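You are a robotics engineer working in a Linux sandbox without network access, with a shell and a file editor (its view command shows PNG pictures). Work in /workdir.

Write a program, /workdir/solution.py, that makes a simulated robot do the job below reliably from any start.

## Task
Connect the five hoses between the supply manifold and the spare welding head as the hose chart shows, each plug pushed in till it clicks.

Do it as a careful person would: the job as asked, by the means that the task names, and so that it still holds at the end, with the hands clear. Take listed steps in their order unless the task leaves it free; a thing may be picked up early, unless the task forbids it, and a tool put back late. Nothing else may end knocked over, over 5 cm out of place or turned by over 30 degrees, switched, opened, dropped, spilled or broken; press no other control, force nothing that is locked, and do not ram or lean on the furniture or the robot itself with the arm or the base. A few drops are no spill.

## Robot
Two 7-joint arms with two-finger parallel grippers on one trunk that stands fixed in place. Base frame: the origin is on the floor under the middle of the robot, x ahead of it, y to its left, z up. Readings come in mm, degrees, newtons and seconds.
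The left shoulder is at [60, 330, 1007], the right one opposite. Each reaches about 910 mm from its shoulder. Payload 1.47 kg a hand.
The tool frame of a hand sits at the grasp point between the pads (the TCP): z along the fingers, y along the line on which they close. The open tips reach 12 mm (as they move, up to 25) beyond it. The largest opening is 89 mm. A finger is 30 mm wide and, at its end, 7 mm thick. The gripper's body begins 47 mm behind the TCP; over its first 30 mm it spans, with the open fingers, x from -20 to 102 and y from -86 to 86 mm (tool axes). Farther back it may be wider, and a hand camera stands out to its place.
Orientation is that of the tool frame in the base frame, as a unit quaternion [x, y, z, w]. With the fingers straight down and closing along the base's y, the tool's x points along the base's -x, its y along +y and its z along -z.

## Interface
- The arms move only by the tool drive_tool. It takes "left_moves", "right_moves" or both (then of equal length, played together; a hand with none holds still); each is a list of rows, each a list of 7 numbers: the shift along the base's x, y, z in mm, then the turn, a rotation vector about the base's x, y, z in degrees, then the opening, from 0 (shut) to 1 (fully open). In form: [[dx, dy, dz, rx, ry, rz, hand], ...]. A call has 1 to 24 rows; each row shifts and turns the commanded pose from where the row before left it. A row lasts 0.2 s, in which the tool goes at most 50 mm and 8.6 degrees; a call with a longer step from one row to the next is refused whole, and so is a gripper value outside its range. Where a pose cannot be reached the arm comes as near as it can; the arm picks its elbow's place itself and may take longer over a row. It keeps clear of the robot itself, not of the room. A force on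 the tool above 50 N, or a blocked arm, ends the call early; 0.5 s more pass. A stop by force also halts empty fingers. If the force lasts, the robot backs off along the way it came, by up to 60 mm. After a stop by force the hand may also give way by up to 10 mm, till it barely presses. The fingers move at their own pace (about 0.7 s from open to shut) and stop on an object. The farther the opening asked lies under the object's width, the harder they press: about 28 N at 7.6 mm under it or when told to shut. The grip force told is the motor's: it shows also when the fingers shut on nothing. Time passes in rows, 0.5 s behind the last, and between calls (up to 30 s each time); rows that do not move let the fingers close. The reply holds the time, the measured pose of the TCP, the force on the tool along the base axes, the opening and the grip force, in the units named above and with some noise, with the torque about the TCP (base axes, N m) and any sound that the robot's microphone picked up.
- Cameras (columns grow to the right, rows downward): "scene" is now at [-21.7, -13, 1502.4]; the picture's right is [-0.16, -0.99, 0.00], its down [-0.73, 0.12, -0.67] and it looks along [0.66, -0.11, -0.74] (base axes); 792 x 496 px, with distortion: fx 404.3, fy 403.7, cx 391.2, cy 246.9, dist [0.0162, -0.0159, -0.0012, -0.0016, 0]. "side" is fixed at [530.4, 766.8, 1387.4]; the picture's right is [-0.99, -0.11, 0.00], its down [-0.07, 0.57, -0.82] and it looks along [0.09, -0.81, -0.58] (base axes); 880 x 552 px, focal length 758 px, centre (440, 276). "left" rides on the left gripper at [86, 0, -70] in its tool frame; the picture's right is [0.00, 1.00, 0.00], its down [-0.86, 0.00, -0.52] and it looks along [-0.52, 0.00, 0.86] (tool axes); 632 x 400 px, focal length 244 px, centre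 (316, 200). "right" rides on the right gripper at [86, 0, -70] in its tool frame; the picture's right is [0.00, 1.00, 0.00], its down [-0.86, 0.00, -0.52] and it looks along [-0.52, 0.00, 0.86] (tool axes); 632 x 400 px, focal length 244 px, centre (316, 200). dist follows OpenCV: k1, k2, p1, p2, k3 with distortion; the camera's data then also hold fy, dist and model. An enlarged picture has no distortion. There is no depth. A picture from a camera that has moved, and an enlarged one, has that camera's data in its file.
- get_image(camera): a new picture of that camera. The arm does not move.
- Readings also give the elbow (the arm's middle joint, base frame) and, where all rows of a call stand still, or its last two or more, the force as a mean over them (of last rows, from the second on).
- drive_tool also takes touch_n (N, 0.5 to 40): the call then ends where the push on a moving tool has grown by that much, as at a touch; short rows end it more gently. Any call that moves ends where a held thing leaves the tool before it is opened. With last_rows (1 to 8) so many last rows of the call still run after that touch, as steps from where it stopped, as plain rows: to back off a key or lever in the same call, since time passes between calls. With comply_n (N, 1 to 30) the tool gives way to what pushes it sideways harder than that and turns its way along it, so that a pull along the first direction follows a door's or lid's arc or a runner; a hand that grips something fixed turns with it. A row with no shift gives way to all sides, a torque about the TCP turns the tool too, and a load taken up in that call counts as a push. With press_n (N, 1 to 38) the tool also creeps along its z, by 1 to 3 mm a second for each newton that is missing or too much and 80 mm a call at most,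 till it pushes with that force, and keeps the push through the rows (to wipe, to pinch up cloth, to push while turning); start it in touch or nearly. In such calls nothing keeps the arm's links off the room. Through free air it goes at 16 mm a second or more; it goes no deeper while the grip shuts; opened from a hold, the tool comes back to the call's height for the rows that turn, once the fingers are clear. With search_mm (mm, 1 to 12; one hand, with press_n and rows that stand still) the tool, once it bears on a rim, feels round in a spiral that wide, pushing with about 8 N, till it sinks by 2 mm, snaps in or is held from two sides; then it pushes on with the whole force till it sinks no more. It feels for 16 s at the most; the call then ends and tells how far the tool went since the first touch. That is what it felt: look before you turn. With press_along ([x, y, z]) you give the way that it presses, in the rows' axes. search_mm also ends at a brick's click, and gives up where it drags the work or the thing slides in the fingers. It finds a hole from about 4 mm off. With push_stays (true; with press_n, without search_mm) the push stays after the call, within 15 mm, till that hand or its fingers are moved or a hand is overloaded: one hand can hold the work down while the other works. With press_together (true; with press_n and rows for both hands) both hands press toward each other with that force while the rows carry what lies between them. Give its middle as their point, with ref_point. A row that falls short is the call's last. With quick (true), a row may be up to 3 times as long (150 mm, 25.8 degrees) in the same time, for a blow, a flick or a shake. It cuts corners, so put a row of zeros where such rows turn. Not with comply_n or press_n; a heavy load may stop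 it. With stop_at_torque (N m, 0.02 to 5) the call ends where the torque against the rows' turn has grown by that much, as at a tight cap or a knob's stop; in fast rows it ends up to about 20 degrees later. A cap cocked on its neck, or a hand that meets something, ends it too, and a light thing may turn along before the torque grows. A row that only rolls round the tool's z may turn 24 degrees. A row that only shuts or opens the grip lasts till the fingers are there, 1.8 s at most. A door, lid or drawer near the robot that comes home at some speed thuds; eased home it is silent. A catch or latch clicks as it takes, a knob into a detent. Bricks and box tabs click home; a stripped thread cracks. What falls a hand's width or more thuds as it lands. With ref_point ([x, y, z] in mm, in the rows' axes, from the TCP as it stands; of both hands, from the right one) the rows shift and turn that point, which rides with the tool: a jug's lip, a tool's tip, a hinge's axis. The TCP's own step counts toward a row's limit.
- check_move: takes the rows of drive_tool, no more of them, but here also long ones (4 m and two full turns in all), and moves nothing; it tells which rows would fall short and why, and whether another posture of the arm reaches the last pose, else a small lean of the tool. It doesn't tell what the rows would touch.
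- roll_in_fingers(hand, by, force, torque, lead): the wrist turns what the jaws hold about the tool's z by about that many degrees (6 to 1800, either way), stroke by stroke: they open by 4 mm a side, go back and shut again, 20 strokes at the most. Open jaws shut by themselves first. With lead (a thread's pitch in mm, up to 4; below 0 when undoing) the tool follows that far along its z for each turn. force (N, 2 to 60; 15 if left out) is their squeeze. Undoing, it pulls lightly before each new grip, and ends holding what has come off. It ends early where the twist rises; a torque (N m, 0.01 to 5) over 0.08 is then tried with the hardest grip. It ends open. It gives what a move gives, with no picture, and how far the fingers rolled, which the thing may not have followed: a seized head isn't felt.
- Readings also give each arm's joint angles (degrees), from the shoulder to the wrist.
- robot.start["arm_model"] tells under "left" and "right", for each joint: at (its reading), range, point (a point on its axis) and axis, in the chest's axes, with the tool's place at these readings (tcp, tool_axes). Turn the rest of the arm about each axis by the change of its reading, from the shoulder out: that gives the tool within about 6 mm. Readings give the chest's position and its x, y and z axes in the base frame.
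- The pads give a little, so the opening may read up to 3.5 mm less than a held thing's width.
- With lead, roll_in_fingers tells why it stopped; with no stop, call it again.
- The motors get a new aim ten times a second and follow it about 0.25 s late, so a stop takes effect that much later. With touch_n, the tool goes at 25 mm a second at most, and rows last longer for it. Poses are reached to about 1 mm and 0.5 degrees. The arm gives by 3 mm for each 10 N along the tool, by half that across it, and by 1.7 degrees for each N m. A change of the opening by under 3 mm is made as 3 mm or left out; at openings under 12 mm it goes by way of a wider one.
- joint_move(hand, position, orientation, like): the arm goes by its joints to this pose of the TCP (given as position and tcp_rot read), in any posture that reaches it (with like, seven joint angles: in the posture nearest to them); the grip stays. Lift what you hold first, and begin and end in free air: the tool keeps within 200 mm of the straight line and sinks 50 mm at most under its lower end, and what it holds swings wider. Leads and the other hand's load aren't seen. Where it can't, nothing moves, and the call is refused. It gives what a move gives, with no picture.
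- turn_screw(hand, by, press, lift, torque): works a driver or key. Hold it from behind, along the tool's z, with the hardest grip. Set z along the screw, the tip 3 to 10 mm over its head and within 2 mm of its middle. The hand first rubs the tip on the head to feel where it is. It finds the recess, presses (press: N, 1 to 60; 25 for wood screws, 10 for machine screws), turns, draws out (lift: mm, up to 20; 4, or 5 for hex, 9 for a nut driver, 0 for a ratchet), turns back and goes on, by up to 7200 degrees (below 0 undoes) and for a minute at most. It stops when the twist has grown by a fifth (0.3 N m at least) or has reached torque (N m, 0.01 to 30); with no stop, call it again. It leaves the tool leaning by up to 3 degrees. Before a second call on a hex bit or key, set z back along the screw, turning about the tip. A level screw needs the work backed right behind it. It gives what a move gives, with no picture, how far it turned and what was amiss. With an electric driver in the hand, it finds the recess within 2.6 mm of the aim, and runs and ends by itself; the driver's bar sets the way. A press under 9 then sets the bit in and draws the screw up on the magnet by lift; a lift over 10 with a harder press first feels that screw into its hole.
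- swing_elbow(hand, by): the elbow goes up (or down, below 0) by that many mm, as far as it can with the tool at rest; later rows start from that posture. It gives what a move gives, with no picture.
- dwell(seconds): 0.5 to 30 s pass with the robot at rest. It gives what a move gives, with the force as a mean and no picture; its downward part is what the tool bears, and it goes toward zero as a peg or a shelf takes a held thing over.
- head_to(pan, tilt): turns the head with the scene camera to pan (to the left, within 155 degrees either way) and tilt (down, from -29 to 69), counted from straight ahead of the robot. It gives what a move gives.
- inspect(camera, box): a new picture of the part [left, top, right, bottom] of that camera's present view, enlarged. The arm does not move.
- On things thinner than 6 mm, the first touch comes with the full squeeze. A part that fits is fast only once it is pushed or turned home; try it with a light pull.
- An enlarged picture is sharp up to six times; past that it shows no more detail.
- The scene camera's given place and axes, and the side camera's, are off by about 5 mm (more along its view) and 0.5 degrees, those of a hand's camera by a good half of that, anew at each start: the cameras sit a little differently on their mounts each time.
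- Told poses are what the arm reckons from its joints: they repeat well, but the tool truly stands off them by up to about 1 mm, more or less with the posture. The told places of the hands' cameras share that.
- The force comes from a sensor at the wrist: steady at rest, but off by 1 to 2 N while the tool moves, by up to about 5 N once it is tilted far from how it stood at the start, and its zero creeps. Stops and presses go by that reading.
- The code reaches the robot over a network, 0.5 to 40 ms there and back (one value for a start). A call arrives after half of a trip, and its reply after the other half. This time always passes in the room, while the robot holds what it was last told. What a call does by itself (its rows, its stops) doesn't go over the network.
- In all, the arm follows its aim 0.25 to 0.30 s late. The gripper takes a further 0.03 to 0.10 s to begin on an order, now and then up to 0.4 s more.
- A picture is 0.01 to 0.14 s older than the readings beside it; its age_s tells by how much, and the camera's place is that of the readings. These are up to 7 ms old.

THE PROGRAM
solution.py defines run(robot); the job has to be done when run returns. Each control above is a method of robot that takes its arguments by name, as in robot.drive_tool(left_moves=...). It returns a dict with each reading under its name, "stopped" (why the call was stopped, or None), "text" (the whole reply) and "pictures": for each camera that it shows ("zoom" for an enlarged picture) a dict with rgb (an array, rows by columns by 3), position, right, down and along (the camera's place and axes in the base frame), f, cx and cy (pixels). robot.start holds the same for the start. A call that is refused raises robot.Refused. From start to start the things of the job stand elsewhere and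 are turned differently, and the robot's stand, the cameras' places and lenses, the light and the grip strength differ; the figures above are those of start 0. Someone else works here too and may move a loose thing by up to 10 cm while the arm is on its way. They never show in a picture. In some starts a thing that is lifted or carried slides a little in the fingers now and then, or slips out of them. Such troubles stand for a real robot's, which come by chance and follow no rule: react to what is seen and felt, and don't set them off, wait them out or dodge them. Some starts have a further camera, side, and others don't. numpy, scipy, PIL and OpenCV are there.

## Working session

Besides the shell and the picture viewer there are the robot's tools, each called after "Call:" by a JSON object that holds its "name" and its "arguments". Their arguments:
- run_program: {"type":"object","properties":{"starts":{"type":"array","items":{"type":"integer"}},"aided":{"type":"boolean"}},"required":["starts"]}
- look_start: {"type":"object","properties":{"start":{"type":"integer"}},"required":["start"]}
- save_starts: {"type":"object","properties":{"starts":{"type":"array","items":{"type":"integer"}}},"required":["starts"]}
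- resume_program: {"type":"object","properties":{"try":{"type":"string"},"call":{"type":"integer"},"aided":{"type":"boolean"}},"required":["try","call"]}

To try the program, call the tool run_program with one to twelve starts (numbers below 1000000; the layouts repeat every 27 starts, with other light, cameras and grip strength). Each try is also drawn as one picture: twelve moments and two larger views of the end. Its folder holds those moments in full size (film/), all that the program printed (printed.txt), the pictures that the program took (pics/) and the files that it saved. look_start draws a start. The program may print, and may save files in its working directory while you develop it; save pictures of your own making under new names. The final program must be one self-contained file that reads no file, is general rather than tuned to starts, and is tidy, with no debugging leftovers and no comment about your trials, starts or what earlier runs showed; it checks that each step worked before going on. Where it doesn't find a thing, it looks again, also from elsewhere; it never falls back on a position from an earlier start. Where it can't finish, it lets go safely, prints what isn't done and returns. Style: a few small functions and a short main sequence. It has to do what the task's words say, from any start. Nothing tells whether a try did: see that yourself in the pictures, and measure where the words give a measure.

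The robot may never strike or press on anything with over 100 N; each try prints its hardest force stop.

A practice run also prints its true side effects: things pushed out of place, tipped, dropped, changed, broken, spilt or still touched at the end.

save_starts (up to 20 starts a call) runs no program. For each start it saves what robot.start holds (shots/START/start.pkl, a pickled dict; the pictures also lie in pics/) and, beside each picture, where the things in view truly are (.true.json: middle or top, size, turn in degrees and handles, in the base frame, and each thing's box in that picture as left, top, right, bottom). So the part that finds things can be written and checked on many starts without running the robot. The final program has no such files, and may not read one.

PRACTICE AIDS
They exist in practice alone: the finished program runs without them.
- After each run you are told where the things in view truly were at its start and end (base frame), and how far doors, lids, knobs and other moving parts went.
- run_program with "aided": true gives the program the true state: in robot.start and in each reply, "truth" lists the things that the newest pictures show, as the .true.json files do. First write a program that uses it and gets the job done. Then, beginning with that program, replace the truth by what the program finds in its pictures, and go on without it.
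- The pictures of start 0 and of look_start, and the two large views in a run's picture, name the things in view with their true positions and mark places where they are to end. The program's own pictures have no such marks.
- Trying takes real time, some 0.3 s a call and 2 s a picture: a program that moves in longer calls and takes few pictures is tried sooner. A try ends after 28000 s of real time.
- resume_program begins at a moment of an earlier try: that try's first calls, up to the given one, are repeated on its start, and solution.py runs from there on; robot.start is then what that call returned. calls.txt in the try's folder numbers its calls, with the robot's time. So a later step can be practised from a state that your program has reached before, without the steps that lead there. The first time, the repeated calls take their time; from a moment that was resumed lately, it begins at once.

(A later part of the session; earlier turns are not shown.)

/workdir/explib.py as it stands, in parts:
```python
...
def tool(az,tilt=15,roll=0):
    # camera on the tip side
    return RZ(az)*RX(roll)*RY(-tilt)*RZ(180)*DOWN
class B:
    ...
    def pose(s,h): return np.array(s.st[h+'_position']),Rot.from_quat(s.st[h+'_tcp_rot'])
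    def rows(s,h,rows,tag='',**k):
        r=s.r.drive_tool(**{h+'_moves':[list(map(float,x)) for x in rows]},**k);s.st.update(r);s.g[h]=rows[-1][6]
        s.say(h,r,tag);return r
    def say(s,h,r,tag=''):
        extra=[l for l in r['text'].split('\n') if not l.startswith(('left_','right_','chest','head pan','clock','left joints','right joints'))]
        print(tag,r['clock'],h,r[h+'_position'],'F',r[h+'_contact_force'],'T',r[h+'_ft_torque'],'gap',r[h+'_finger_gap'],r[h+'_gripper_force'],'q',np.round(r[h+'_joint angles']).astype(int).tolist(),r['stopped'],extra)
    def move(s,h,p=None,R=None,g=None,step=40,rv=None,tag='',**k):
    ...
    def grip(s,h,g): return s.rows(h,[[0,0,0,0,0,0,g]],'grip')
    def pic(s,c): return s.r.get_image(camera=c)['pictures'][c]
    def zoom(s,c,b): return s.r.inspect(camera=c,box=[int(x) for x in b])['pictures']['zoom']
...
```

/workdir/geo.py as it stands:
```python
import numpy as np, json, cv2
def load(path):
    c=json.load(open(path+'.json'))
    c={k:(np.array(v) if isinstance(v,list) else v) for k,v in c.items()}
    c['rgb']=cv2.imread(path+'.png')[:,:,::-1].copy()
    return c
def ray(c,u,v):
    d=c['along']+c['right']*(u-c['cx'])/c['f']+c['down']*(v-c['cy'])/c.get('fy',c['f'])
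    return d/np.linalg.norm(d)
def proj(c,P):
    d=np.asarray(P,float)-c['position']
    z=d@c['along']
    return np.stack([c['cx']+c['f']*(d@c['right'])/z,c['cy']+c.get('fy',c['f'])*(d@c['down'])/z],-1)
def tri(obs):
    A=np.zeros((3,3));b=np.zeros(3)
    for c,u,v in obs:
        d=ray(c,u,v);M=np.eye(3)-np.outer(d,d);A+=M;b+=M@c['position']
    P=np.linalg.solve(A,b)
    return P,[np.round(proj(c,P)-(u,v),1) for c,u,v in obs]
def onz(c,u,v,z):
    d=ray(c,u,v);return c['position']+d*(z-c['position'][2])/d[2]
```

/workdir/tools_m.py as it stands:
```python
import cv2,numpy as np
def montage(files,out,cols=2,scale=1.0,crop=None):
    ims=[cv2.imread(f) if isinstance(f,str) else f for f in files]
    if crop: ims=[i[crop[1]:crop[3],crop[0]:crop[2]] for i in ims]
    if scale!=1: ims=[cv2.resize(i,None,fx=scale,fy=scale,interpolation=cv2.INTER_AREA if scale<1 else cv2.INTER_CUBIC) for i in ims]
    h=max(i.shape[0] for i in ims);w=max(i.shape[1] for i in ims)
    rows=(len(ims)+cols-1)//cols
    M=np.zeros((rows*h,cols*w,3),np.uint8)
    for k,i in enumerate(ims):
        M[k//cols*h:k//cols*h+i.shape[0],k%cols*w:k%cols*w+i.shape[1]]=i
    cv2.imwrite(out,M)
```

Call:
{"name": "run_program", "arguments": {"starts": [0], "aided": true}}

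```text
start 0: the program crashed; ended at 16 s after 8 calls; force stops 0; side effects: green hose b is still touched; picture: runs/005_start0/film.png
truly, at the start (base frame, mm): blue hose middle [695.0, 156.0, 746.0]; blue hose plug middle [771.0, 22.0, 747.0], turned -30.0 degrees; blue hose plug middle [731.0, 43.0, 747.0], turned 149.0 degrees; red hose middle [672.0, -244.0, 744.0]; red hose plug middle [634.0, -102.0, 747.0], turned -150.0 degrees; red hose plug middle [673.0, -79.0, 747.0], turned 37.0 degrees; green hose middle [630.0, 154.0, 744.0]; green hose plug middle [686.0, -1.0, 747.0], turned -36.0 degrees; green hose plug middle [641.0, -11.0, 747.0], turned -126.0 degrees; yellow hose middle [570.0, -135.0, 744.0]; yellow hose plug middle [525.0, 23.0, 747.0], turned 48.0 degrees; yellow hose plug middle [570.0, 29.0, 747.0], turned 151.0 degrees; white hose middle [781.0, -374.0, 744.0]; white hose plug middle [625.0, -425.0, 747.0], turned -92.0 degrees; white hose plug middle [617.0, -380.0, 747.0], turned 100.0 degrees
truly, at the end (base frame, mm): blue hose middle [696.0, 156.0, 746.0]; blue hose plug middle [771.0, 22.0, 747.0], turned -30.0 degrees; blue hose plug middle [731.0, 43.0, 747.0], turned 139.0 degrees; red hose middle [672.0, -244.0, 744.0]; red hose plug middle [634.0, -102.0, 747.0], turned -150.0 degrees; red hose plug middle [673.0, -79.0, 747.0], turned 37.0 degrees; green hose middle [622.0, 169.0, 770.0]; green hose plug middle [688.0, 1.0, 747.0], turned -167.0 degrees; green hose plug middle [615.0, 29.0, 847.0], turned -156.0 degrees; yellow hose middle [570.0, -135.0, 744.0]; yellow hose plug middle [525.0, 23.0, 747.0], turned 48.0 degrees; yellow hose plug middle [570.0, 29.0, 747.0], turned 151.0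 degrees; white hose middle [781.0, -374.0, 744.0]; white hose plug middle [625.0, -425.0, 747.0], turned -92.0 degrees; white hose plug middle [617.0, -380.0, 747.0], turned 100.0 degrees; hose chart middle [978.0, 158.0, 873.0], turned -92.0 degrees
 2.8 right [401.0, -399.2, 1000.5] F [0.0, 0.2, -0.1] T [-0.03, -0.01, 0.0] gap 88.7 0.0 q [59, -49, -53, 133, -37, 84, -157] None []
 5.9 left [519.6, 329.9, 900.2] F [0.0, -0.3, 0.4] T [0.03, -0.02, -0.01] gap 88.7 0.1 q [72, 10, -74, 125, 12, 53, -89] None []
 8.1 left [560.2, 200.2, 899.5] F [-0.1, -0.5, 0.3] T [0.09, -0.02, 0.0] gap 31.6 0.1 q [64, 18, -59, 118, 37, 54, -92] None []
 10.6 left [639.1, -0.8, 799.7] F [-0.1, 0.0, 0.1] T [0.03, -0.02, 0.0] gap 31.6 0.0 q [55, 51, -40, 84, 54, 55, -81] None []
 12.7 left [638.3, -0.0, 767.8] F [-0.2, -0.3, 0.7] T [0.05, -0.01, 0.01] gap 31.6 0.2 q [54, 54, -38, 84, 55, 52, -82] None []
grip 13.9 left [638.0, -1.2, 768.0] F [-0.8, -0.5, 1.1] T [0.08, 0.0, 0.01] gap 13.9 27.9 q [54, 54, -38, 84, 55, 52, -82] None []
 15.6 left [612.5, 39.3, 867.3] F [-0.2, -0.2, -0.3] T [-0.01, -0.03, 0.0] gap 13.9 28.2 q [60, 38, -45, 94, 47, 57, -81] None []
Traceback (most recent call last):
  File "solution.py", line 59, in run
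    tr(b,'green')
    ~~^^^^^^^^^^^
  File "solution.py", line 43, in tr
    print('   truth',r['clock'],[(t['centre'],t.get('tilt')) for t in r['truth'] if t['name'].startswith(name)] if isinstance(r['truth'],list) else [(t['centre'],t.get('tilt')) for t in r['truth']['things'] if t['name'].startswith(name)])
                     ~^^^^^^^^^
KeyError: 'clock'
```

```bash
cd /workdir; cat runs/005_start0/printed.txt | cut -c1-260 | tail -n +6; python3 -c "
from tools_m import *
import glob
fs=sorted(glob.glob('runs/005_start0/pics/*.png'))[4:];print([f[-13:] for f in fs])
z=[cv2.resize(cv2.imread(f),(632,400)) for f in fs if 'zoom' in f]
s=[cv2.resize(cv2.imread(f),(632,400)) for f in fs if 'side' in f]
montage([s[i] for i in (1,3,5,6,7,9)]+z[1:3]+z[-1:],'tmp/a.png',cols=3,scale=0.8)
"
```

```text
grip 13.9 left [638.0, -1.2, 768.0] F [-0.8, -0.5, 1.1] T [0.08, 0.0, 0.01] gap 13.9 27.9 q [54, 54, -38, 84, 55, 52, -82] None []
 15.6 left [612.5, 39.3, 867.3] F [-0.2, -0.2, -0.3] T [-0.01, -0.03, 0.0] gap 13.9 28.2 q [60, 38, -45, 94, 47, 57, -81] None []
Traceback (most recent call last):
  File "solution.py", line 59, in run
    tr(b,'green')
    ~~^^^^^^^^^^^
  File "solution.py", line 43, in tr
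    print('   truth',r['clock'],[(t['centre'],t.get('tilt')) for t in r['truth'] if t['name'].startswith(name)] if isinstance(r['truth'],list) else [(t['centre'],t.get('tilt')) for t in r['truth']['things'] if t['name'].startswith(name)])
                     ~^^^^^^^^^
KeyError: 'clock'
['/010_side.png']Traceback (most recent call last):
  File "<string>", line 7, in <module>
    montage([s[i] for i in (1,3,5,6,7,9)]+z[1:3]+z[-1:],'tmp/a.png',cols=3,scale=0.8)
             ~^^^
IndexError: list index out of range
```

View /workdir/tmp/a.png

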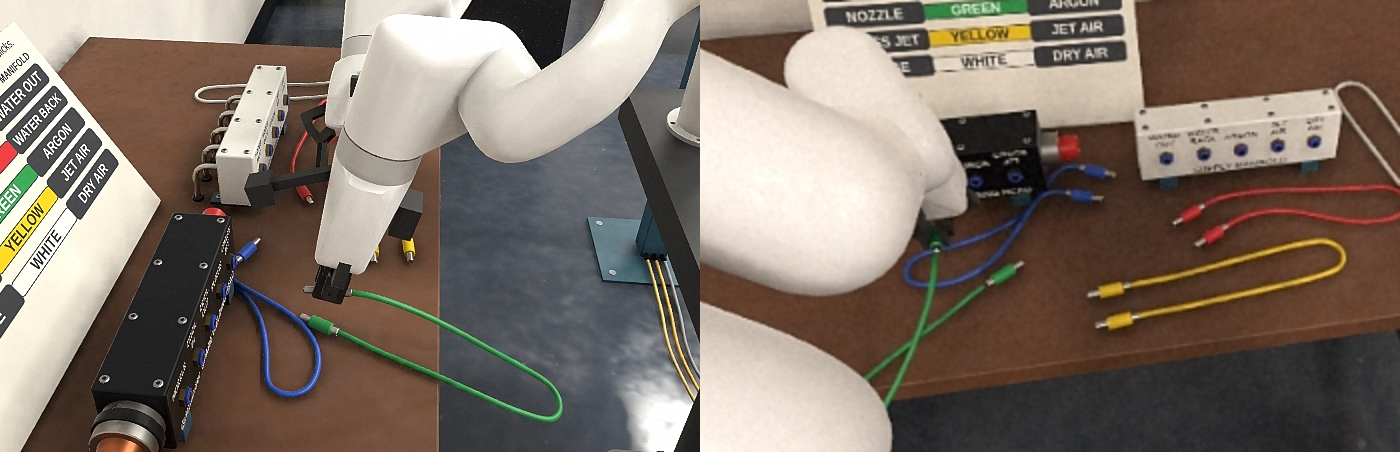

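```bash
cd /workdir; sed -i "s/print('   truth',r\['clock'\],/print('   truth',/" exp.py; cat explib.py exp.py > solution.py
```

```text
(no output)
```

Call:
{"name": "run_program", "arguments": {"starts": [0], "aided": true}}

```text
start 0: the program ran to its end; ended at 63 s after 45 calls; force stops 0; side effects: none; picture: runs/006_start0/film.png
truly, at the start (base frame, mm): blue hose middle [695.0, 156.0, 746.0]; blue hose plug middle [771.0, 22.0, 747.0], turned -30.0 degrees; blue hose plug middle [731.0, 43.0, 747.0], turned 149.0 degrees; red hose middle [672.0, -244.0, 744.0]; red hose plug middle [634.0, -102.0, 747.0], turned -150.0 degrees; red hose plug middle [673.0, -79.0, 747.0], turned 37.0 degrees; green hose middle [630.0, 154.0, 744.0]; green hose plug middle [686.0, -1.0, 747.0], turned -36.0 degrees; green hose plug middle [641.0, -11.0, 747.0], turned -126.0 degrees; yellow hose middle [570.0, -135.0, 744.0]; yellow hose plug middle [525.0, 23.0, 747.0], turned 48.0 degrees; yellow hose plug middle [570.0, 29.0, 747.0], turned 151.0 degrees; white hose middle [781.0, -374.0, 744.0]; white hose plug middle [625.0, -425.0, 747.0], turned -92.0 degrees; white hose plug middle [617.0, -380.0, 747.0], turned 100.0 degrees
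truly, at the end (base frame, mm): blue hose middle [670.0, 145.0, 745.0]; blue hose plug middle [770.0, 28.0, 747.0], turned -15.0 degrees; blue hose plug middle [732.0, 41.0, 747.0], turned -4.0 degrees; red hose middle [672.0, -244.0, 744.0]; red hose plug middle [634.0, -102.0, 747.0], turned -150.0 degrees; red hose plug middle [673.0, -79.0, 747.0], turned 37.0 degrees; green hose middle [536.0, 227.0, 744.0]; green hose plug middle [646.0, 106.0, 747.0], turned 43.0 degrees; green hose plug middle [699.0, 213.0, 747.0], turned 127.0 degrees; yellow hose middle [570.0, -135.0, 744.0]; yellow hose plug middle [525.0, 23.0, 747.0], turned 48.0 degrees; yellow hose plug middle [570.0, 29.0, 747.0], turned 151.0 degrees; white hose middle [781.0, -374.0, 744.0]; white hose plug middle [625.0, -425.0, 747.0], turned -92.0 degrees; white hose plug middle [617.0, -380.0, 747.0], turned 100.0 degrees

 29.6 left [650.3, 217.4, 817.5] F [0.2, 0.0, 0.2] T [0.02, 0.03, 0.0] gap 13.9 28.0 q [57, 40, -50, 109, 45, 36, -18] None []
   truth [([512.0, 228.0, 746.0], None), ([638.0, 120.0, 747.0], 90), ([661.0, 218.0, 796.0], 90)]
 30.6 left [674.5, 216.8, 817.3] F [-0.1, 0.0, -0.2] T [-0.01, 0.01, -0.01] gap 13.9 27.6 q [53, 43, -48, 102, 45, 39, -17] None []
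 31.4 left [686.1, 218.5, 818.2] F [-0.2, -0.1, 0.2] T [0.01, 0.01, -0.01] gap 13.9 28.2 q [51, 45, -48, 99, 45, 40, -16] None []
ins 33.0 left [689.4, 217.7, 819.0] F [0.0, 0.1, 0.0] T [0.0, 0.03, -0.02] gap 13.9 27.9 q [51, 45, -48, 98, 45, 40, -16] None []
ins 34.6 left [692.2, 218.7, 818.2] F [-0.3, -0.1, -0.2] T [0.02, -0.01, -0.01] gap 13.9 28.5 q [50, 46, -48, 98, 45, 41, -16] None []
ins 36.1 left [693.4, 218.3, 817.8] F [-5.5, 0.4, 1.5] T [0.03, 0.06, -0.01] gap 13.9 27.3 q [50, 46, -47, 97, 45, 41, -16] None []
ins 37.7 left [693.5, 218.2, 818.0] F [-13.3, 0.6, 3.7] T [0.03, 0.17, -0.01] gap 13.9 27.6 q [50, 47, -49, 96, 46, 43, -16] None []
ins 39.2 left [694.4, 218.3, 816.2] F [-16.9, 0.8, 2.9] T [0.05, 0.3, 0.03] gap 13.9 28.1 q [50, 48, -48, 96, 46, 43, -16] None []
ins 40.8 left [694.9, 218.2, 815.0] F [-22.7, 1.5, 4.1] T [0.08, 0.38, 0.06] gap 13.9 27.3 q [50, 48, -48, 95, 45, 44, -16] None []
ins 42.3 left [695.9, 218.2, 813.7] F [-26.7, 1.6, 3.7] T [0.06, 0.45, 0.06] gap 13.9 27.3 q [49, 48, -48, 94, 45, 44, -16] None []
   truth [([540.0, 226.0, 750.0], None), ([646.0, 105.0, 747.0], 90), ([704.0, 219.0, 792.0], 99)]
pull 44.0 left [695.9, 218.2, 813.5] F [-19.6, 1.3, 1.1] T [0.05, 0.38, 0.05] gap 13.9 28.0 q [49, 48, -48, 94, 46, 44, -16] None []
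pull 45.5 left [695.8, 218.3, 813.3] F [-11.7, 0.5, -1.8] T [0.03, 0.3, 0.01] gap 13.9 27.5 q [49, 48, -48, 95, 46, 43, -16] None []
pull 47.1 left [697.3, 219.7, 816.4] F [-1.9, 1.7, -2.9] T [0.09, 0.13, 0.07] gap 13.9 27.7 q [50, 47, -48, 96, 46, 42, -17] None []
grip 48.4 left [697.5, 219.6, 816.6] F [0.2, -0.5, 0.5] T [0.07, 0.05, 0.03] gap 29.4 0.0 q [50, 47, -48, 96, 46, 42, -17] None []
 50.0 left [678.1, 218.0, 898.6] F [-0.3, 0.0, 0.2] T [0.02, -0.04, -0.01] gap 29.4 0.1 q [56, 37, -55, 99, 38, 47, -12] None []
 52.8 left [501.4, 419.5, 950.6] F [0.1, -0.1, 0.1] T [0.02, 0.02, 0.01] gap 29.4 0.0 q [107, 22, -123, 136, 32, 46, -36] None []
   truth [([536.0, 227.0, 744.0], None), ([646.0, 106.0, 747.0], 90), ([699.0, 213.0, 747.0], 87)]
   truth [([536.0, 227.0, 744.0], None), ([646.0, 106.0, 747.0], 90), ([699.0, 213.0, 747.0], 87)]
```

```bash
cd /workdir; cat runs/006_start0/printed.txt | cut -c1-200 | sed -n 7,18p; python3 -c "
from tools_m import *
import glob
fs=sorted(glob.glob('runs/006_start0/pics/*.png'))[4:]
z=[cv2.resize(cv2.imread(f),(632,400)) for f in fs if 'zoom' in f]
s=[cv2.resize(cv2.imread(f),(632,400)) for f in fs if 'side' in f]
montage([s[i] for i in (1,4,5,6,7)]+z[0:4],'tmp/a.png',cols=3,scale=0.8)
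"
```

```text
 13.5 left [612.1, 38.6, 868.9] F [0.1, -0.7, 0.0] T [0.07, 0.02, 0.0] gap 13.9 28.1 q [61, 38, -46, 94, 48, 57, -81] None []
   truth [([622.0, 169.0, 770.0], None), ([687.0, 0.0, 747.0], 90), ([615.0, 29.0, 848.0], 90)]
 15.3 left [587.5, 79.3, 969.3] F [-0.2, -0.5, -0.4] T [0.06, -0.03, 0.0] gap 13.9 28.0 q [67, 24, -54, 98, 37, 64, -77] None []
   truth [([611.0, 175.0, 803.0], None), ([692.0, 0.0, 747.0], 90), ([590.0, 69.0, 948.0], 90)]
 17.1 left [561.6, 118.9, 1069.7] F [-0.3, -0.5, -1.0] T [0.02, -0.04, 0.0] gap 13.9 27.5 q [73, 12, -61, 95, 25, 74, -71] None []
   truth [([583.0, 166.0, 857.0], None), ([704.0, -4.0, 747.0], 89), ([564.0, 109.0, 1048.0], 90)]
 18.9 left [536.8, 159.7, 1170.5] F [0.3, -0.1, -0.3] T [-0.01, 0.03, -0.01] gap 13.9 27.8 q [72, 4, -62, 83, 18, 89, -67] None []
   truth [([524.0, 241.0, 954.0], None), ([633.0, 133.0, 755.0], 53), ([539.0, 150.0, 1149.0], 90)]
   truth [([528.0, 245.0, 955.0], None), ([632.0, 134.0, 755.0], 52), ([539.0, 150.0, 1149.0], 90)]
 27.0 left [649.7, 218.5, 1016.3] F [-0.1, -0.4, 0.0] T [0.06, -0.01, 0.01] gap 13.9 27.3 q [68, 26, -68, 97, 27, 59, -6] None []
   truth [([513.0, 232.0, 871.0], None), ([624.0, 134.0, 749.0], 76), ([660.0, 219.0, 995.0], 90)]
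 29.6 left [650.3, 217.4, 817.5] F [0.2, 0.0, 0.2] T [0.02, 0.03, 0.0] gap 13.9 28.0 q [57, 40, -50, 109, 45, 36, -18] None []
```

View /workdir/tmp/a.png

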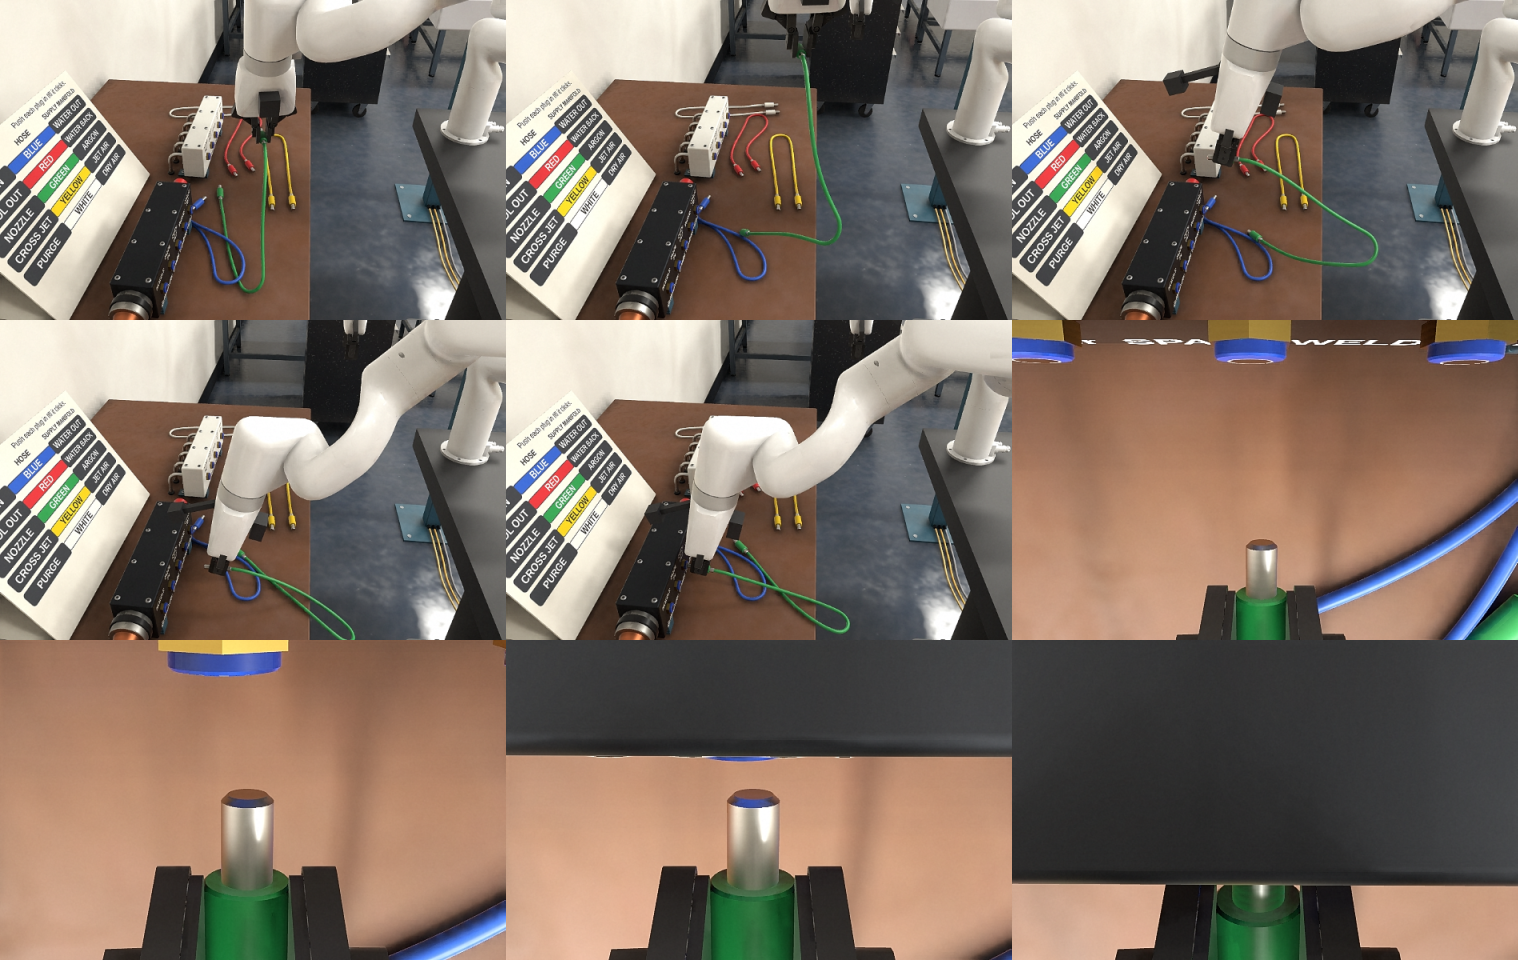

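```bash
cd /workdir; sed -n 17,28p runs/006_start0/calls.txt | tr '\n' ';'; cat > exp.py <<'E'
def tr(b,name):
    r=b.r.get_image(camera='side')
    print('   truth',[(t['centre'],t.get('tilt')) for t in r['truth'] if t['name'].startswith(name)] if isinstance(r['truth'],list) else [(t['centre'],t.get('tilt')) for t in r['truth']['things'] if t['name'].startswith(name)])
def run(robot):
    b=B(robot);b.g['left']=0
    b.move('left',[688,220.4,817.7],tool(0,15),step=10)
    b.zoom('left',[236,150,396,250])
    r=b.rows('left',[[0]*7]*2,'search',press_n=20,search_mm=4,press_along=[1,0,0])
    print(r['text'])
    tr(b,'green')
    for i in range(6):
        r=b.rows('left',[[-1.5,0,0,0,0,0,0]]*1+[[0]*7]*3,'pull')
        if r['left_contact_force'][0]>6: break
    b.grip('left',30/89)
    b.move('left',b.pose('left')[0]+[-20,0,80],step=20)
    b.pic('left')
    b.move('left',[500,420,950])
    tr(b,'green')
    b.zoom('scene',[160,150,410,330])
E
cat explib.py exp.py > solution.py
```

```text
17 27.0 s drive_tool;18 27.0 s get_image;19 29.6 s drive_tool;20 29.6 s inspect;21 29.7 s get_image;22 30.6 s drive_tool;23 30.7 s inspect;24 31.4 s drive_tool;25 31.4 s inspect;26 33.0 s drive_tool;27 34.6 s drive_tool;28 36.1 s drive_tool;
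```

Call:
{"name": "resume_program", "arguments": {"try": "006_start0", "call": 24, "aided": true}}

```text
start 0: the program ran to its end; ended at 50 s after 16 calls; force stops 0; side effects: none; picture: runs/007_start0/film.png
truly, at the start (base frame, mm): blue hose middle [695.0, 156.0, 746.0]; blue hose plug middle [771.0, 22.0, 747.0], turned -30.0 degrees; blue hose plug middle [731.0, 43.0, 747.0], turned 149.0 degrees; red hose middle [672.0, -244.0, 744.0]; red hose plug middle [634.0, -102.0, 747.0], turned -150.0 degrees; red hose plug middle [673.0, -79.0, 747.0], turned 37.0 degrees; green hose middle [630.0, 154.0, 744.0]; green hose plug middle [686.0, -1.0, 747.0], turned -36.0 degrees; green hose plug middle [641.0, -11.0, 747.0], turned -126.0 degrees; yellow hose middle [570.0, -135.0, 744.0]; yellow hose plug middle [525.0, 23.0, 747.0], turned 48.0 degrees; yellow hose plug middle [570.0, 29.0, 747.0], turned 151.0 degrees; white hose middle [781.0, -374.0, 744.0]; white hose plug middle [625.0, -425.0, 747.0], turned -92.0 degrees; white hose plug middle [617.0, -380.0, 747.0], turned 100.0 degrees
truly, at the end (base frame, mm): blue hose middle [671.0, 145.0, 745.0]; blue hose plug middle [770.0, 28.0, 747.0], turned -15.0 degrees; blue hose plug middle [732.0, 41.0, 747.0], turned -6.0 degrees; red hose middle [672.0, -244.0, 744.0]; red hose plug middle [634.0, -102.0, 747.0], turned -150.0 degrees; red hose plug middle [673.0, -79.0, 747.0], turned 37.0 degrees; green hose middle [544.0, 227.0, 745.0]; green hose plug middle [646.0, 98.0, 747.0], turned 39.0 degrees; green hose plug middle [706.0, 204.0, 747.0], turned 132.0 degrees; yellow hose middle [570.0, -135.0, 744.0]; yellow hose plug middle [525.0, 23.0, 747.0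], turned 48.0 degrees; yellow hose plug middle [570.0, 29.0, 747.0], turned 151.0 degrees; white hose middle [781.0, -374.0, 744.0]; white hose plug middle [625.0, -425.0, 747.0], turned -92.0 degrees; white hose plug middle [617.0, -380.0, 747.0], turned 100.0 degrees
 the commanded pose is now the measured one']
clock: 37.1
left_position: [705.9, 220.2, 820.2]
left_tcp_rot: [0.997, -0.005, 0.079, -0.003]
left_contact_force: [-1.5, 0.1, -0.4]
left_mean force: [-9.22, -0.02, 1.83]
left_ft_torque: [0.01, 0.08, -0.09]
left_finger_gap: 13.9
left_gripper_force: 27.8
left_joint angles: [44.3, 49.7, -46.2, 86.9, 41.2, 51.6, -13.2]
left_elbow: [263.1, 185.1, 1169.1]
right_position: [400.9, -399.6, 999.7]
right_tcp_rot: [0.001, 1.0, 0.0, 0.0]
right_contact_force: [0.0, 0.3, 0.1]
right_mean force: [0.0, 0.18, 0.23]
right_ft_torque: [-0.05, 0.0, 0.01]
right_finger_gap: 88.7
right_gripper_force: 0.1
right_joint angles: [58.5, -48.3, -52.5, 132.9, -36.6, 83.1, -157.2]
right_elbow: [-8.2, -520.1, 1225.9]
left joints allow a turn about the tool's z of: [210.0, -200.0]
the left tool went since the first touch: [11.1, 0.0, 1.2]
chest position: [0.0, -0.1, 1006.9]
chest axes: [[1.0, 0.0, 0.0], [0.0, 1.0, 0.0], [0.0, 0.0, 1.0]]
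head pan, tilt: [-9.1, 47.9]
stopped in row 2 (left hand): it sank and bears again, or is held from two sides; the commanded pose is now the measured one
   truth [([550.0, 229.0, 754.0], None), ([645.0, 98.0, 747.0], 90), ([714.0, 220.0, 798.0], 90)]
pull 38.5 left [705.8, 220.2, 820.2] F [2.7, -0.2, -1.2] T [0.01, 0.01, -0.1] gap 13.9 28.0 q [44, 50, -46, 87, 41, 51, -13] None []
pull 39.9 left [703.9, 220.0, 820.0] F [2.4, -0.6, -0.1] T [0.02, -0.05, -0.01] gap 13.9 28.5 q [45, 49, -46, 88, 41, 51, -13] None []
pull 41.2 left [702.7, 220.0, 820.2] F [3.3, -0.7, -0.2] T [0.03, -0.04, -0.01] gap 13.9 28.2 q [45, 49, -46, 88, 41, 51, -13] None []
pull 42.6 left [701.7, 220.2, 820.0] F [3.2, -0.5, -0.4] T [0.03, -0.08, 0.0] gap 13.9 28.0 q [45, 49, -46, 89, 41, 51, -13] None []
pull 43.9 left [698.4, 219.8, 820.1] F [-0.6, -0.4, 0.3] T [0.05, -0.01, 0.0] gap 13.9 27.9 q [46, 48, -46, 89, 41, 51, -13] None []
pull 45.3 left [697.6, 220.1, 820.0] F [-0.2, -0.3, 0.2] T [0.06, -0.02, 0.01] gap 13.9 27.9 q [46, 48, -46, 90, 41, 50, -13] None []
grip 46.2 left [697.6, 220.1, 820.0] F [0.0, -0.4, 0.4] T [0.07, 0.02, 0.01] gap 29.4 0.0 q [46, 48, -46, 90, 41, 50, -13] None []
 47.8 left [677.3, 220.0, 899.7] F [0.0, -0.2, 0.2] T [0.03, 0.01, 0.01] gap 29.4 0.1 q [51, 39, -52, 92, 34, 56, -10] None []
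 49.9 left [499.6, 420.0, 950.4] F [0.0, -0.8, 0.2] T [0.11, 0.0, 0.01] gap 29.4 0.1 q [104, 18, -120, 131, 24, 51, -30] None []
   truth [([544.0, 227.0, 745.0], None), ([646.0, 98.0, 747.0], 90), ([706.0, 204.0, 747.0], 86)]
```

```bash
cd /workdir; head -3 runs/007_start0/printed.txt | cut -c1-600; head -32 runs/007_start0/calls.txt | tail -10| tr '\n' ';'; sed -i "s/'gap',r\[h+'_finger_gap'\],r\[h+'_gripper_force'\],'q',np.round(r\[h+'_joint angles'\]).astype(int).tolist(),r\['stopped'\],extra/'gap',r[h+'_finger_gap'],'rot',np.round((Rot.from_quat(r[h+'_tcp_rot'])*tool(0,0).inv()).as_rotvec(degrees=True),1),[e[:110] for e in extra]/" explib.py; cat > exp.py <<'E'
def tr(b,name):
    r=b.r.get_image(camera='side')
    print('   truth',[(t['centre'],t.get('tilt')) for t in r['truth'] if t['name'].startswith(name)] if isinstance(r['truth'],list) else [(t['centre'],t.get('tilt')) for t in r['truth']['things'] if t['name'].startswith(name)])
def run(robot):
    b=B(robot);b.g['left']=0
    b.move('left',[688,220.4,819.2],tool(0,15),step=10)
    for i in range(16):
        r=b.rows('left',[[2,0,0,0,0,0,0]]*1+[[0]*7]*2,'ins')
        if abs(r['left_contact_force'][0])>32: break
    tr(b,'green')
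    for i in range(7):
        r=b.rows('left',[[-2.5,0,0,0,0,0,0]]*1+[[0]*7]*2,'pull')
        if r['left_contact_force'][0]>6: break
    tr(b,'green')
    b.grip('left',30/89)
    b.move('left',b.pose('left')[0]+[-20,0,80],step=20)
    b.pic('left')
    b.move('left',[500,420,950])
    tr(b,'green')
    b.zoom('scene',[160,150,410,330])
E
cat explib.py exp.py > solution.py
```

```text
 32.3 left [688.2, 220.1, 818.9] F [-0.2, 0.0, -0.2] T [0.0, 0.0, -0.02] gap 13.9 27.7 q [50, 45, -47, 99, 45, 39, -17] None []
search 37.1 left [705.9, 220.2, 820.2] F [-1.5, 0.1, -0.4] T [0.01, 0.08, -0.09] gap 13.9 27.8 q [44, 50, -46, 87, 41, 52, -13] stopped in row 2 (left hand): it sank and bears again, or is held from two sides; the commanded pose is now the measured one ['the left tool went since the first touch: [11.1, 0.0, 1.2]', 'stopped in row 2 (left hand): it sank and bears again, or is held from two sides; the commanded pose is now the measured one']
clock: 37.1
23 30.7 s inspect;24 31.4 s drive_tool;25 32.3 s drive_tool;26 32.3 s inspect;27 37.1 s drive_tool;28 37.1 s get_image;29 38.5 s drive_tool;30 39.9 s drive_tool;31 41.2 s drive_tool;32 42.6 s drive_tool;
```

Call:
{"name": "resume_program", "arguments": {"try": "006_start0", "call": 24, "aided": true}}

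```text
start 0: the program ran to its end; ended at 62 s after 30 calls; force stops 0; side effects: none; picture: runs/008_start0/film.png
truly, at the start (base frame, mm): blue hose middle [695.0, 156.0, 746.0]; blue hose plug middle [771.0, 22.0, 747.0], turned -30.0 degrees; blue hose plug middle [731.0, 43.0, 747.0], turned 149.0 degrees; red hose middle [672.0, -244.0, 744.0]; red hose plug middle [634.0, -102.0, 747.0], turned -150.0 degrees; red hose plug middle [673.0, -79.0, 747.0], turned 37.0 degrees; green hose middle [630.0, 154.0, 744.0]; green hose plug middle [686.0, -1.0, 747.0], turned -36.0 degrees; green hose plug middle [641.0, -11.0, 747.0], turned -126.0 degrees; yellow hose middle [570.0, -135.0, 744.0]; yellow hose plug middle [525.0, 23.0, 747.0], turned 48.0 degrees; yellow hose plug middle [570.0, 29.0, 747.0], turned 151.0 degrees; white hose middle [781.0, -374.0, 744.0]; white hose plug middle [625.0, -425.0, 747.0], turned -92.0 degrees; white hose plug middle [617.0, -380.0, 747.0], turned 100.0 degrees
truly, at the end (base frame, mm): blue hose middle [671.0, 145.0, 745.0]; blue hose plug middle [770.0, 28.0, 747.0], turned -15.0 degrees; blue hose plug middle [732.0, 41.0, 747.0], turned -6.0 degrees; red hose middle [672.0, -244.0, 744.0]; red hose plug middle [634.0, -102.0, 747.0], turned -150.0 degrees; red hose plug middle [673.0, -79.0, 747.0], turned 37.0 degrees; green hose middle [547.0, 228.0, 753.0]; green hose plug middle [645.0, 98.0, 747.0], turned 39.0 degrees; green hose plug middle [710.0, 220.0, 797.0], turned -24.0 degrees; yellow hose middle [570.0, -135.0, 744.0]; yellow hose plug middle [525.0, 23.0, 747.0], turned 48.0 degrees; yellow hose plug middle [570.0, 29.0, 747.0], turned 151.0 degrees; white hose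 middle [781.0, -374.0, 744.0]; white hose plug middle [625.0, -425.0, 747.0], turned -92.0 degrees; white hose plug middle [617.0, -380.0, 747.0], turned 100.0 degrees
0.05, 0.12, 0.02] gap 13.9 rot [  0.2 -15.1   0. ] []
ins 39.1 left [697.8, 219.9, 819.6] F [-6.4, 0.0, 0.4] T [0.02, 0.14, 0.0] gap 13.9 rot [  0.2 -14.9  -0.1] []
ins 40.2 left [700.7, 219.8, 819.7] F [-4.0, 0.2, 0.3] T [-0.01, 0.07, -0.01] gap 13.9 rot [  0.2 -15.1  -0.1] []
ins 41.4 left [701.3, 219.9, 819.6] F [-7.0, 0.3, 0.6] T [-0.01, 0.11, 0.0] gap 13.9 rot [  0.2 -14.8  -0.1] []
ins 42.6 left [702.2, 219.7, 819.3] F [-11.0, 0.4, 1.5] T [0.02, 0.19, 0.01] gap 13.9 rot [  0.2 -14.6   0. ] []
ins 43.7 left [703.2, 220.0, 819.0] F [-15.2, 0.7, 2.5] T [0.03, 0.25, 0.02] gap 13.9 rot [  0.2 -14.4   0. ] []
ins 45.2 left [703.7, 220.1, 818.8] F [-18.7, 0.9, 4.8] T [0.06, 0.32, 0.0] gap 13.9 rot [  0.1 -14.   -0.1] []
ins 46.3 left [704.1, 220.0, 818.7] F [-22.7, 0.8, 5.9] T [0.12, 0.43, -0.04] gap 13.9 rot [ -0.  -13.7  -0.1] []
ins 47.5 left [704.4, 219.9, 818.7] F [-26.5, 0.8, 6.7] T [0.09, 0.49, 0.13] gap 13.9 rot [  0.1 -13.6  -0.1] []
ins 48.6 left [704.5, 220.1, 818.8] F [-32.2, 2.1, 8.4] T [0.05, 0.52, -0.15] gap 13.9 rot [ -0.  -13.2  -0.3] []
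   truth [([549.0, 228.0, 753.0], None), ([645.0, 99.0, 747.0], 90), ([713.0, 220.0, 797.0], 92)]
pull 49.8 left [704.4, 220.1, 818.6] F [-23.6, 2.3, 5.1] T [0.04, 0.44, -0.22] gap 13.9 rot [ -0.  -13.6  -0.5] []
pull 51.0 left [704.3, 220.0, 818.5] F [-17.9, 1.2, 3.4] T [0.04, 0.37, -0.04] gap 13.9 rot [ -0.  -13.8  -0.3] []
pull 52.1 left [704.2, 220.0, 818.4] F [-12.6, 0.6, 1.3] T [0.05, 0.29, -0.11] gap 13.9 rot [  0.1 -14.1  -0.2] []
pull 53.3 left [704.0, 220.0, 818.3] F [-4.6, 0.8, -1.7] T [0.06, 0.2, -0.12] gap 13.9 rot [  0.1 -14.5  -0.1] []
pull 54.4 left [703.8, 220.0, 818.3] F [1.4, 0.2, -5.8] T [0.03, 0.12, -0.03] gap 13.9 rot [ -0.  -14.8  -0.2] []
pull 55.6 left [703.6, 220.1, 818.3] F [5.7, -0.6, -6.5] T [0.01, 0.08, -0.07] gap 13.9 rot [ -0.  -15.1  -0.2] []
pull 56.8 left [700.4, 220.0, 819.6] F [3.5, -0.2, -4.0] T [0.03, 0.09, 0.0] gap 13.9 rot [ -0.  -15.2  -0.1] []
   truth [([548.0, 228.0, 754.0], None), ([645.0, 98.0, 747.0], 90), ([710.0, 220.0, 799.0], 88)]
grip 58.2 left [700.6, 219.8, 819.9] F [0.1, -0.3, 0.3] T [0.05, 0.02, 0.02] gap 29.4 rot [ -0.  -15.1  -0.1] []
 59.7 left [678.8, 220.3, 899.6] F [-0.1, -0.2, -0.1] T [0.03, -0.01, 0.01] gap 29.4 rot [ -0.  -15.1  -0.1] []
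 61.9 left [500.2, 419.3, 950.3] F [0.1, -0.2, 0.2] T [0.03, 0.02, -0.01] gap 29.4 rot [ -0.1 -15.1  -0.1] []
   truth [([547.0, 228.0, 753.0], None), ([645.0, 98.0, 747.0], 90), ([710.0, 220.0, 797.0], 94)]
```

```bash
cd /workdir; head -14 runs/008_start0/printed.txt | cut -c1-200
```

```text
 32.2 left [688.7, 220.5, 820.6] F [0.0, 0.0, -0.1] T [0.01, 0.02, -0.02] gap 13.9 rot [  0.2 -15.4   0. ] []
ins 33.3 left [690.0, 219.6, 820.0] F [-0.2, 0.0, -0.1] T [0.01, 0.0, -0.01] gap 13.9 rot [  0.2 -15.3   0. ] []
ins 34.5 left [692.1, 220.2, 819.9] F [-0.2, 0.1, 0.0] T [-0.01, -0.01, -0.01] gap 13.9 rot [  0.2 -15.3   0. ] []
ins 35.6 left [693.9, 220.1, 820.1] F [-0.2, -0.1, -0.1] T [0.03, -0.01, 0.01] gap 13.9 rot [  0.2 -15.3   0. ] []
ins 36.8 left [695.8, 219.9, 819.6] F [-1.2, 0.0, -0.5] T [0.05, 0.05, 0.01] gap 13.9 rot [  0.2 -15.2   0. ] []
ins 37.9 left [696.8, 219.9, 819.7] F [-4.2, 0.3, -0.4] T [0.05, 0.12, 0.02] gap 13.9 rot [  0.2 -15.1   0. ] []
ins 39.1 left [697.8, 219.9, 819.6] F [-6.4, 0.0, 0.4] T [0.02, 0.14, 0.0] gap 13.9 rot [  0.2 -14.9  -0.1] []
ins 40.2 left [700.7, 219.8, 819.7] F [-4.0, 0.2, 0.3] T [-0.01, 0.07, -0.01] gap 13.9 rot [  0.2 -15.1  -0.1] []
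ins 41.4 left [701.3, 219.9, 819.6] F [-7.0, 0.3, 0.6] T [-0.01, 0.11, 0.0] gap 13.9 rot [  0.2 -14.8  -0.1] []
ins 42.6 left [702.2, 219.7, 819.3] F [-11.0, 0.4, 1.5] T [0.02, 0.19, 0.01] gap 13.9 rot [  0.2 -14.6   0. ] []
ins 43.7 left [703.2, 220.0, 819.0] F [-15.2, 0.7, 2.5] T [0.03, 0.25, 0.02] gap 13.9 rot [  0.2 -14.4   0. ] []
ins 45.2 left [703.7, 220.1, 818.8] F [-18.7, 0.9, 4.8] T [0.06, 0.32, 0.0] gap 13.9 rot [  0.1 -14.   -0.1] []
ins 46.3 left [704.1, 220.0, 818.7] F [-22.7, 0.8, 5.9] T [0.12, 0.43, -0.04] gap 13.9 rot [ -0.  -13.7  -0.1] []
ins 47.5 left [704.4, 219.9, 818.7] F [-26.5, 0.8, 6.7] T [0.09, 0.49, 0.13] gap 13.9 rot [  0.1 -13.6  -0.1] []
```

```bash
cd /workdir; python3 - <<'E'
from geo import *
d='runs/004_start0/pics/'
outs=[]
for n,c0,az in [('017_zoom',[641,-11,747.],-77.5),('030_zoom',[686,-1,747.],-77.5)]:
    c=load(d+n)
    a=np.array([np.cos(np.radians(az)),np.sin(np.radians(az)),0]);e=np.array([-a[1],a[0],0])
    S,T=np.meshgrid(np.arange(-40,30,.1),np.arange(-12,12,.1))
    p=proj(c,np.array(c0)+S[...,None]*a+T[...,None]*e).astype(np.float32)
    im=cv2.remap(c['rgb'],p[...,0]-.5,p[...,1]-.5,cv2.INTER_CUBIC)[:,:,::-1].copy()
    for s in range(-40,30): cv2.line(im,((s+40)*10,0),((s+40)*10,20 if s%5==0 else 8),(255,255,255),1)
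    for s in range(-40,30,5): cv2.putText(im,str(s),((s+40)*10-8,34),0,.4,(255,255,255))
    for t in range(-12,12): cv2.line(im,(0,(t+12)*10),(20 if t%5==0 else 8,(t+12)*10),(255,255,255),1)
    outs.append(im); print(c['position']-c0,(c['position']-c0)@a)
cv2.imwrite('tmp/a.png',np.hstack(outs))
E
```

```text
[ 11.8 -51.9 177.5] 53.223750213994144
[-34.1 -63.2 211.9] 54.321316814690476
```

View /workdir/tmp/a.png

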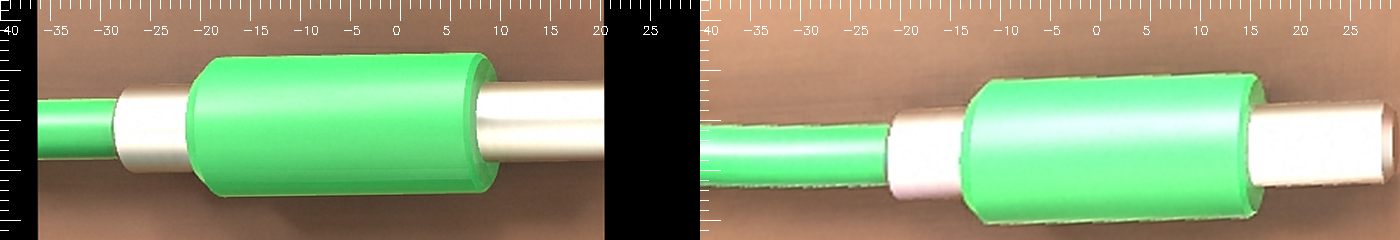

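```bash
cd /workdir; cat > exp.py <<'E'
def tr(b,name):
    r=b.r.get_image(camera='side')
    print('   truth',[(t['centre'],t.get('tilt')) for t in r['truth'] if t['name'].startswith(name)])
def run(robot):
    b=B(robot);b.g['left']=0
    b.move('left',[688,220.4,819.2],tool(0,15),step=10)
    r=b.rows('left',[[2,0,0,0,0,0,0]]*10,'ins',touch_n=12)
    b.grip('left',22/89)
    b.move('left',[697,220.2,814],tool(0,15),step=10)
    b.grip('left',0)
    for i in range(12):
        r=b.rows('left',[[2,0,0,0,0,0,0]]*1+[[0]*7]*2,'ins')
        if abs(r['left_contact_force'][0])>30 or 'click' in r['text']: break
    print(r.keys(),r['text'][-300:])
    tr(b,'green')
    for i in range(7):
        r=b.rows('left',[[-2.5,0,0,0,0,0,0]]*1+[[0]*7]*2,'pull')
        if r['left_contact_force'][0]>8: break
    tr(b,'green')
    b.grip('left',30/89)
    b.move('left',b.pose('left')[0]+[-20,0,80],step=20)
    b.pic('left')
    b.move('left',[500,420,950])
    tr(b,'green')
    b.zoom('scene',[160,150,410,330])
E
cat explib.py exp.py > solution.py
```

```text
(no output)
```

Call:
{"name": "resume_program", "arguments": {"try": "006_start0", "call": 24, "aided": true}}

```text
start 0: the program ran to its end; ended at 61 s after 29 calls; force stops 0; side effects: none; picture: runs/009_start0/film.png
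truly, at the start (base frame, mm): blue hose middle [695.0, 156.0, 746.0]; blue hose plug middle [771.0, 22.0, 747.0], turned -30.0 degrees; blue hose plug middle [731.0, 43.0, 747.0], turned 149.0 degrees; red hose middle [672.0, -244.0, 744.0]; red hose plug middle [634.0, -102.0, 747.0], turned -150.0 degrees; red hose plug middle [673.0, -79.0, 747.0], turned 37.0 degrees; green hose middle [630.0, 154.0, 744.0]; green hose plug middle [686.0, -1.0, 747.0], turned -36.0 degrees; green hose plug middle [641.0, -11.0, 747.0], turned -126.0 degrees; yellow hose middle [570.0, -135.0, 744.0]; yellow hose plug middle [525.0, 23.0, 747.0], turned 48.0 degrees; yellow hose plug middle [570.0, 29.0, 747.0], turned 151.0 degrees; white hose middle [781.0, -374.0, 744.0]; white hose plug middle [625.0, -425.0, 747.0], turned -92.0 degrees; white hose plug middle [617.0, -380.0, 747.0], turned 100.0 degrees
truly, at the end (base frame, mm): blue hose middle [671.0, 145.0, 745.0]; blue hose plug middle [770.0, 28.0, 747.0], turned 165.0 degrees; blue hose plug middle [732.0, 41.0, 747.0], turned -4.0 degrees; red hose middle [672.0, -244.0, 744.0]; red hose plug middle [634.0, -102.0, 747.0], turned -150.0 degrees; red hose plug middle [673.0, -79.0, 747.0], turned 37.0 degrees; green hose middle [552.0, 229.0, 754.0]; green hose plug middle [646.0, 96.0, 747.0], turned 38.0 degrees; green hose plug middle [716.0, 220.0, 797.0], turned 33.0 degrees; yellow hose middle [570.0, -135.0, 744.0]; yellow hose plug middle [525.0, 23.0, 747.0], turned 48.0 degrees; yellow hose plug middle [570.0, 29.0, 747.0], turned 151.0 degrees; white hose middle [781.0, -374.0, 744.0]; white hose plug middle [625.0, -425.0, 747.0], turned -92.0 degrees; white hose plug middle [617.0, -380.0, 747.0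], turned 100.0 degrees
23, 0.04] gap 13.9 rot [  0.1 -14.1  -0.1] []
ins 46.7 left [702.2, 220.0, 813.9] F [-28.4, 0.5, 9.5] T [0.04, 0.31, 0.04] gap 13.9 rot [ -0.  -13.9  -0.2] []
ins 47.9 left [702.6, 219.9, 814.2] F [-33.3, 1.1, 11.5] T [0.06, 0.39, 0.03] gap 13.9 rot [ -0.2 -13.6  -0.1] []
dict_keys(['stopped', 'text', 'clock', 'left_position', 'left_tcp_rot', 'left_contact_force', 'left_mean force', 'left_ft_torque', 'left_finger_gap', 'left_gripper_force', 'left_joint angles', 'left_elbow', 'right_position', 'right_tcp_rot', 'right_contact_force', 'right_mean force', 'right_ft_torque', 'right_finger_gap', 'right_gripper_force', 'right_joint angles', 'right_elbow', "left joints allow a turn about the tool's z of", 'chest position', 'chest axes', 'head pan, tilt', 'truth', 'pictures']) t angles: [58.5, -48.3, -52.5, 132.9, -36.6, 83.1, -157.2]
right_elbow: [-8.2, -520.1, 1225.9]
left joints allow a turn about the tool's z of: [210.0, -200.0]
chest position: [-0.7, -0.2, 1007.1]
chest axes: [[1.0, 0.0, 0.001], [0.0, 1.0, 0.0001], [-0.001, -0.0001, 1.0]]
head pan, tilt: [-9.1, 47.9]
   truth [([553.0, 229.0, 754.0], None), ([646.0, 96.0, 747.0], 90), ([718.0, 220.0, 798.0], 91)]
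pull 49.1 left [702.5, 220.0, 814.1] F [-28.2, 0.5, 9.3] T [0.04, 0.35, 0.04] gap 13.9 rot [ -0.2 -13.7  -0.1] []
pull 50.2 left [702.4, 219.9, 813.9] F [-19.7, 0.8, 6.2] T [0.02, 0.34, 0.03] gap 13.9 rot [ -0.2 -14.1  -0.1] []
pull 51.4 left [702.3, 220.0, 813.8] F [-14.2, 0.1, 4.4] T [0.03, 0.27, 0.03] gap 13.9 rot [ -0.2 -14.4  -0.1] []
pull 52.5 left [702.0, 220.0, 813.5] F [-6.0, -0.1, 1.6] T [0.02, 0.19, 0.0] gap 13.9 rot [ -0.2 -14.7  -0.1] []
pull 53.7 left [701.9, 220.0, 813.4] F [-0.2, -0.6, 0.3] T [0.03, 0.13, 0.0] gap 13.9 rot [ -0.2 -14.9  -0.1] []
pull 54.8 left [701.8, 220.0, 813.3] F [5.4, -0.9, 0.3] T [0.02, 0.05, -0.01] gap 13.9 rot [ -0.2 -15.2  -0.1] []
pull 56.0 left [700.4, 220.2, 813.2] F [10.4, -0.5, 0.2] T [0.02, 0.04, -0.01] gap 13.9 rot [ -0.2 -15.4  -0.1] []
   truth [([552.0, 229.0, 754.0], None), ([646.0, 96.0, 747.0], 90), ([716.0, 220.0, 797.0], 93)]
grip 57.4 left [700.4, 220.1, 813.3] F [0.1, 0.0, 0.2] T [0.01, 0.04, 0.01] gap 29.4 rot [ -0.2 -15.3  -0.1] []
 59.0 left [676.3, 220.6, 893.5] F [0.0, -0.2, 0.1] T [0.04, 0.01, 0.01] gap 29.4 rot [ -0.2 -15.1   0. ] []
 61.1 left [500.3, 419.7, 949.6] F [-0.2, 0.1, 0.2] T [0.0, -0.03, 0.0] gap 29.4 rot [ -0.2 -15.1  -0.1] []
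   truth [([552.0, 229.0, 754.0], None), ([646.0, 96.0, 747.0], 90), ([716.0, 220.0, 797.0], 92)]
```

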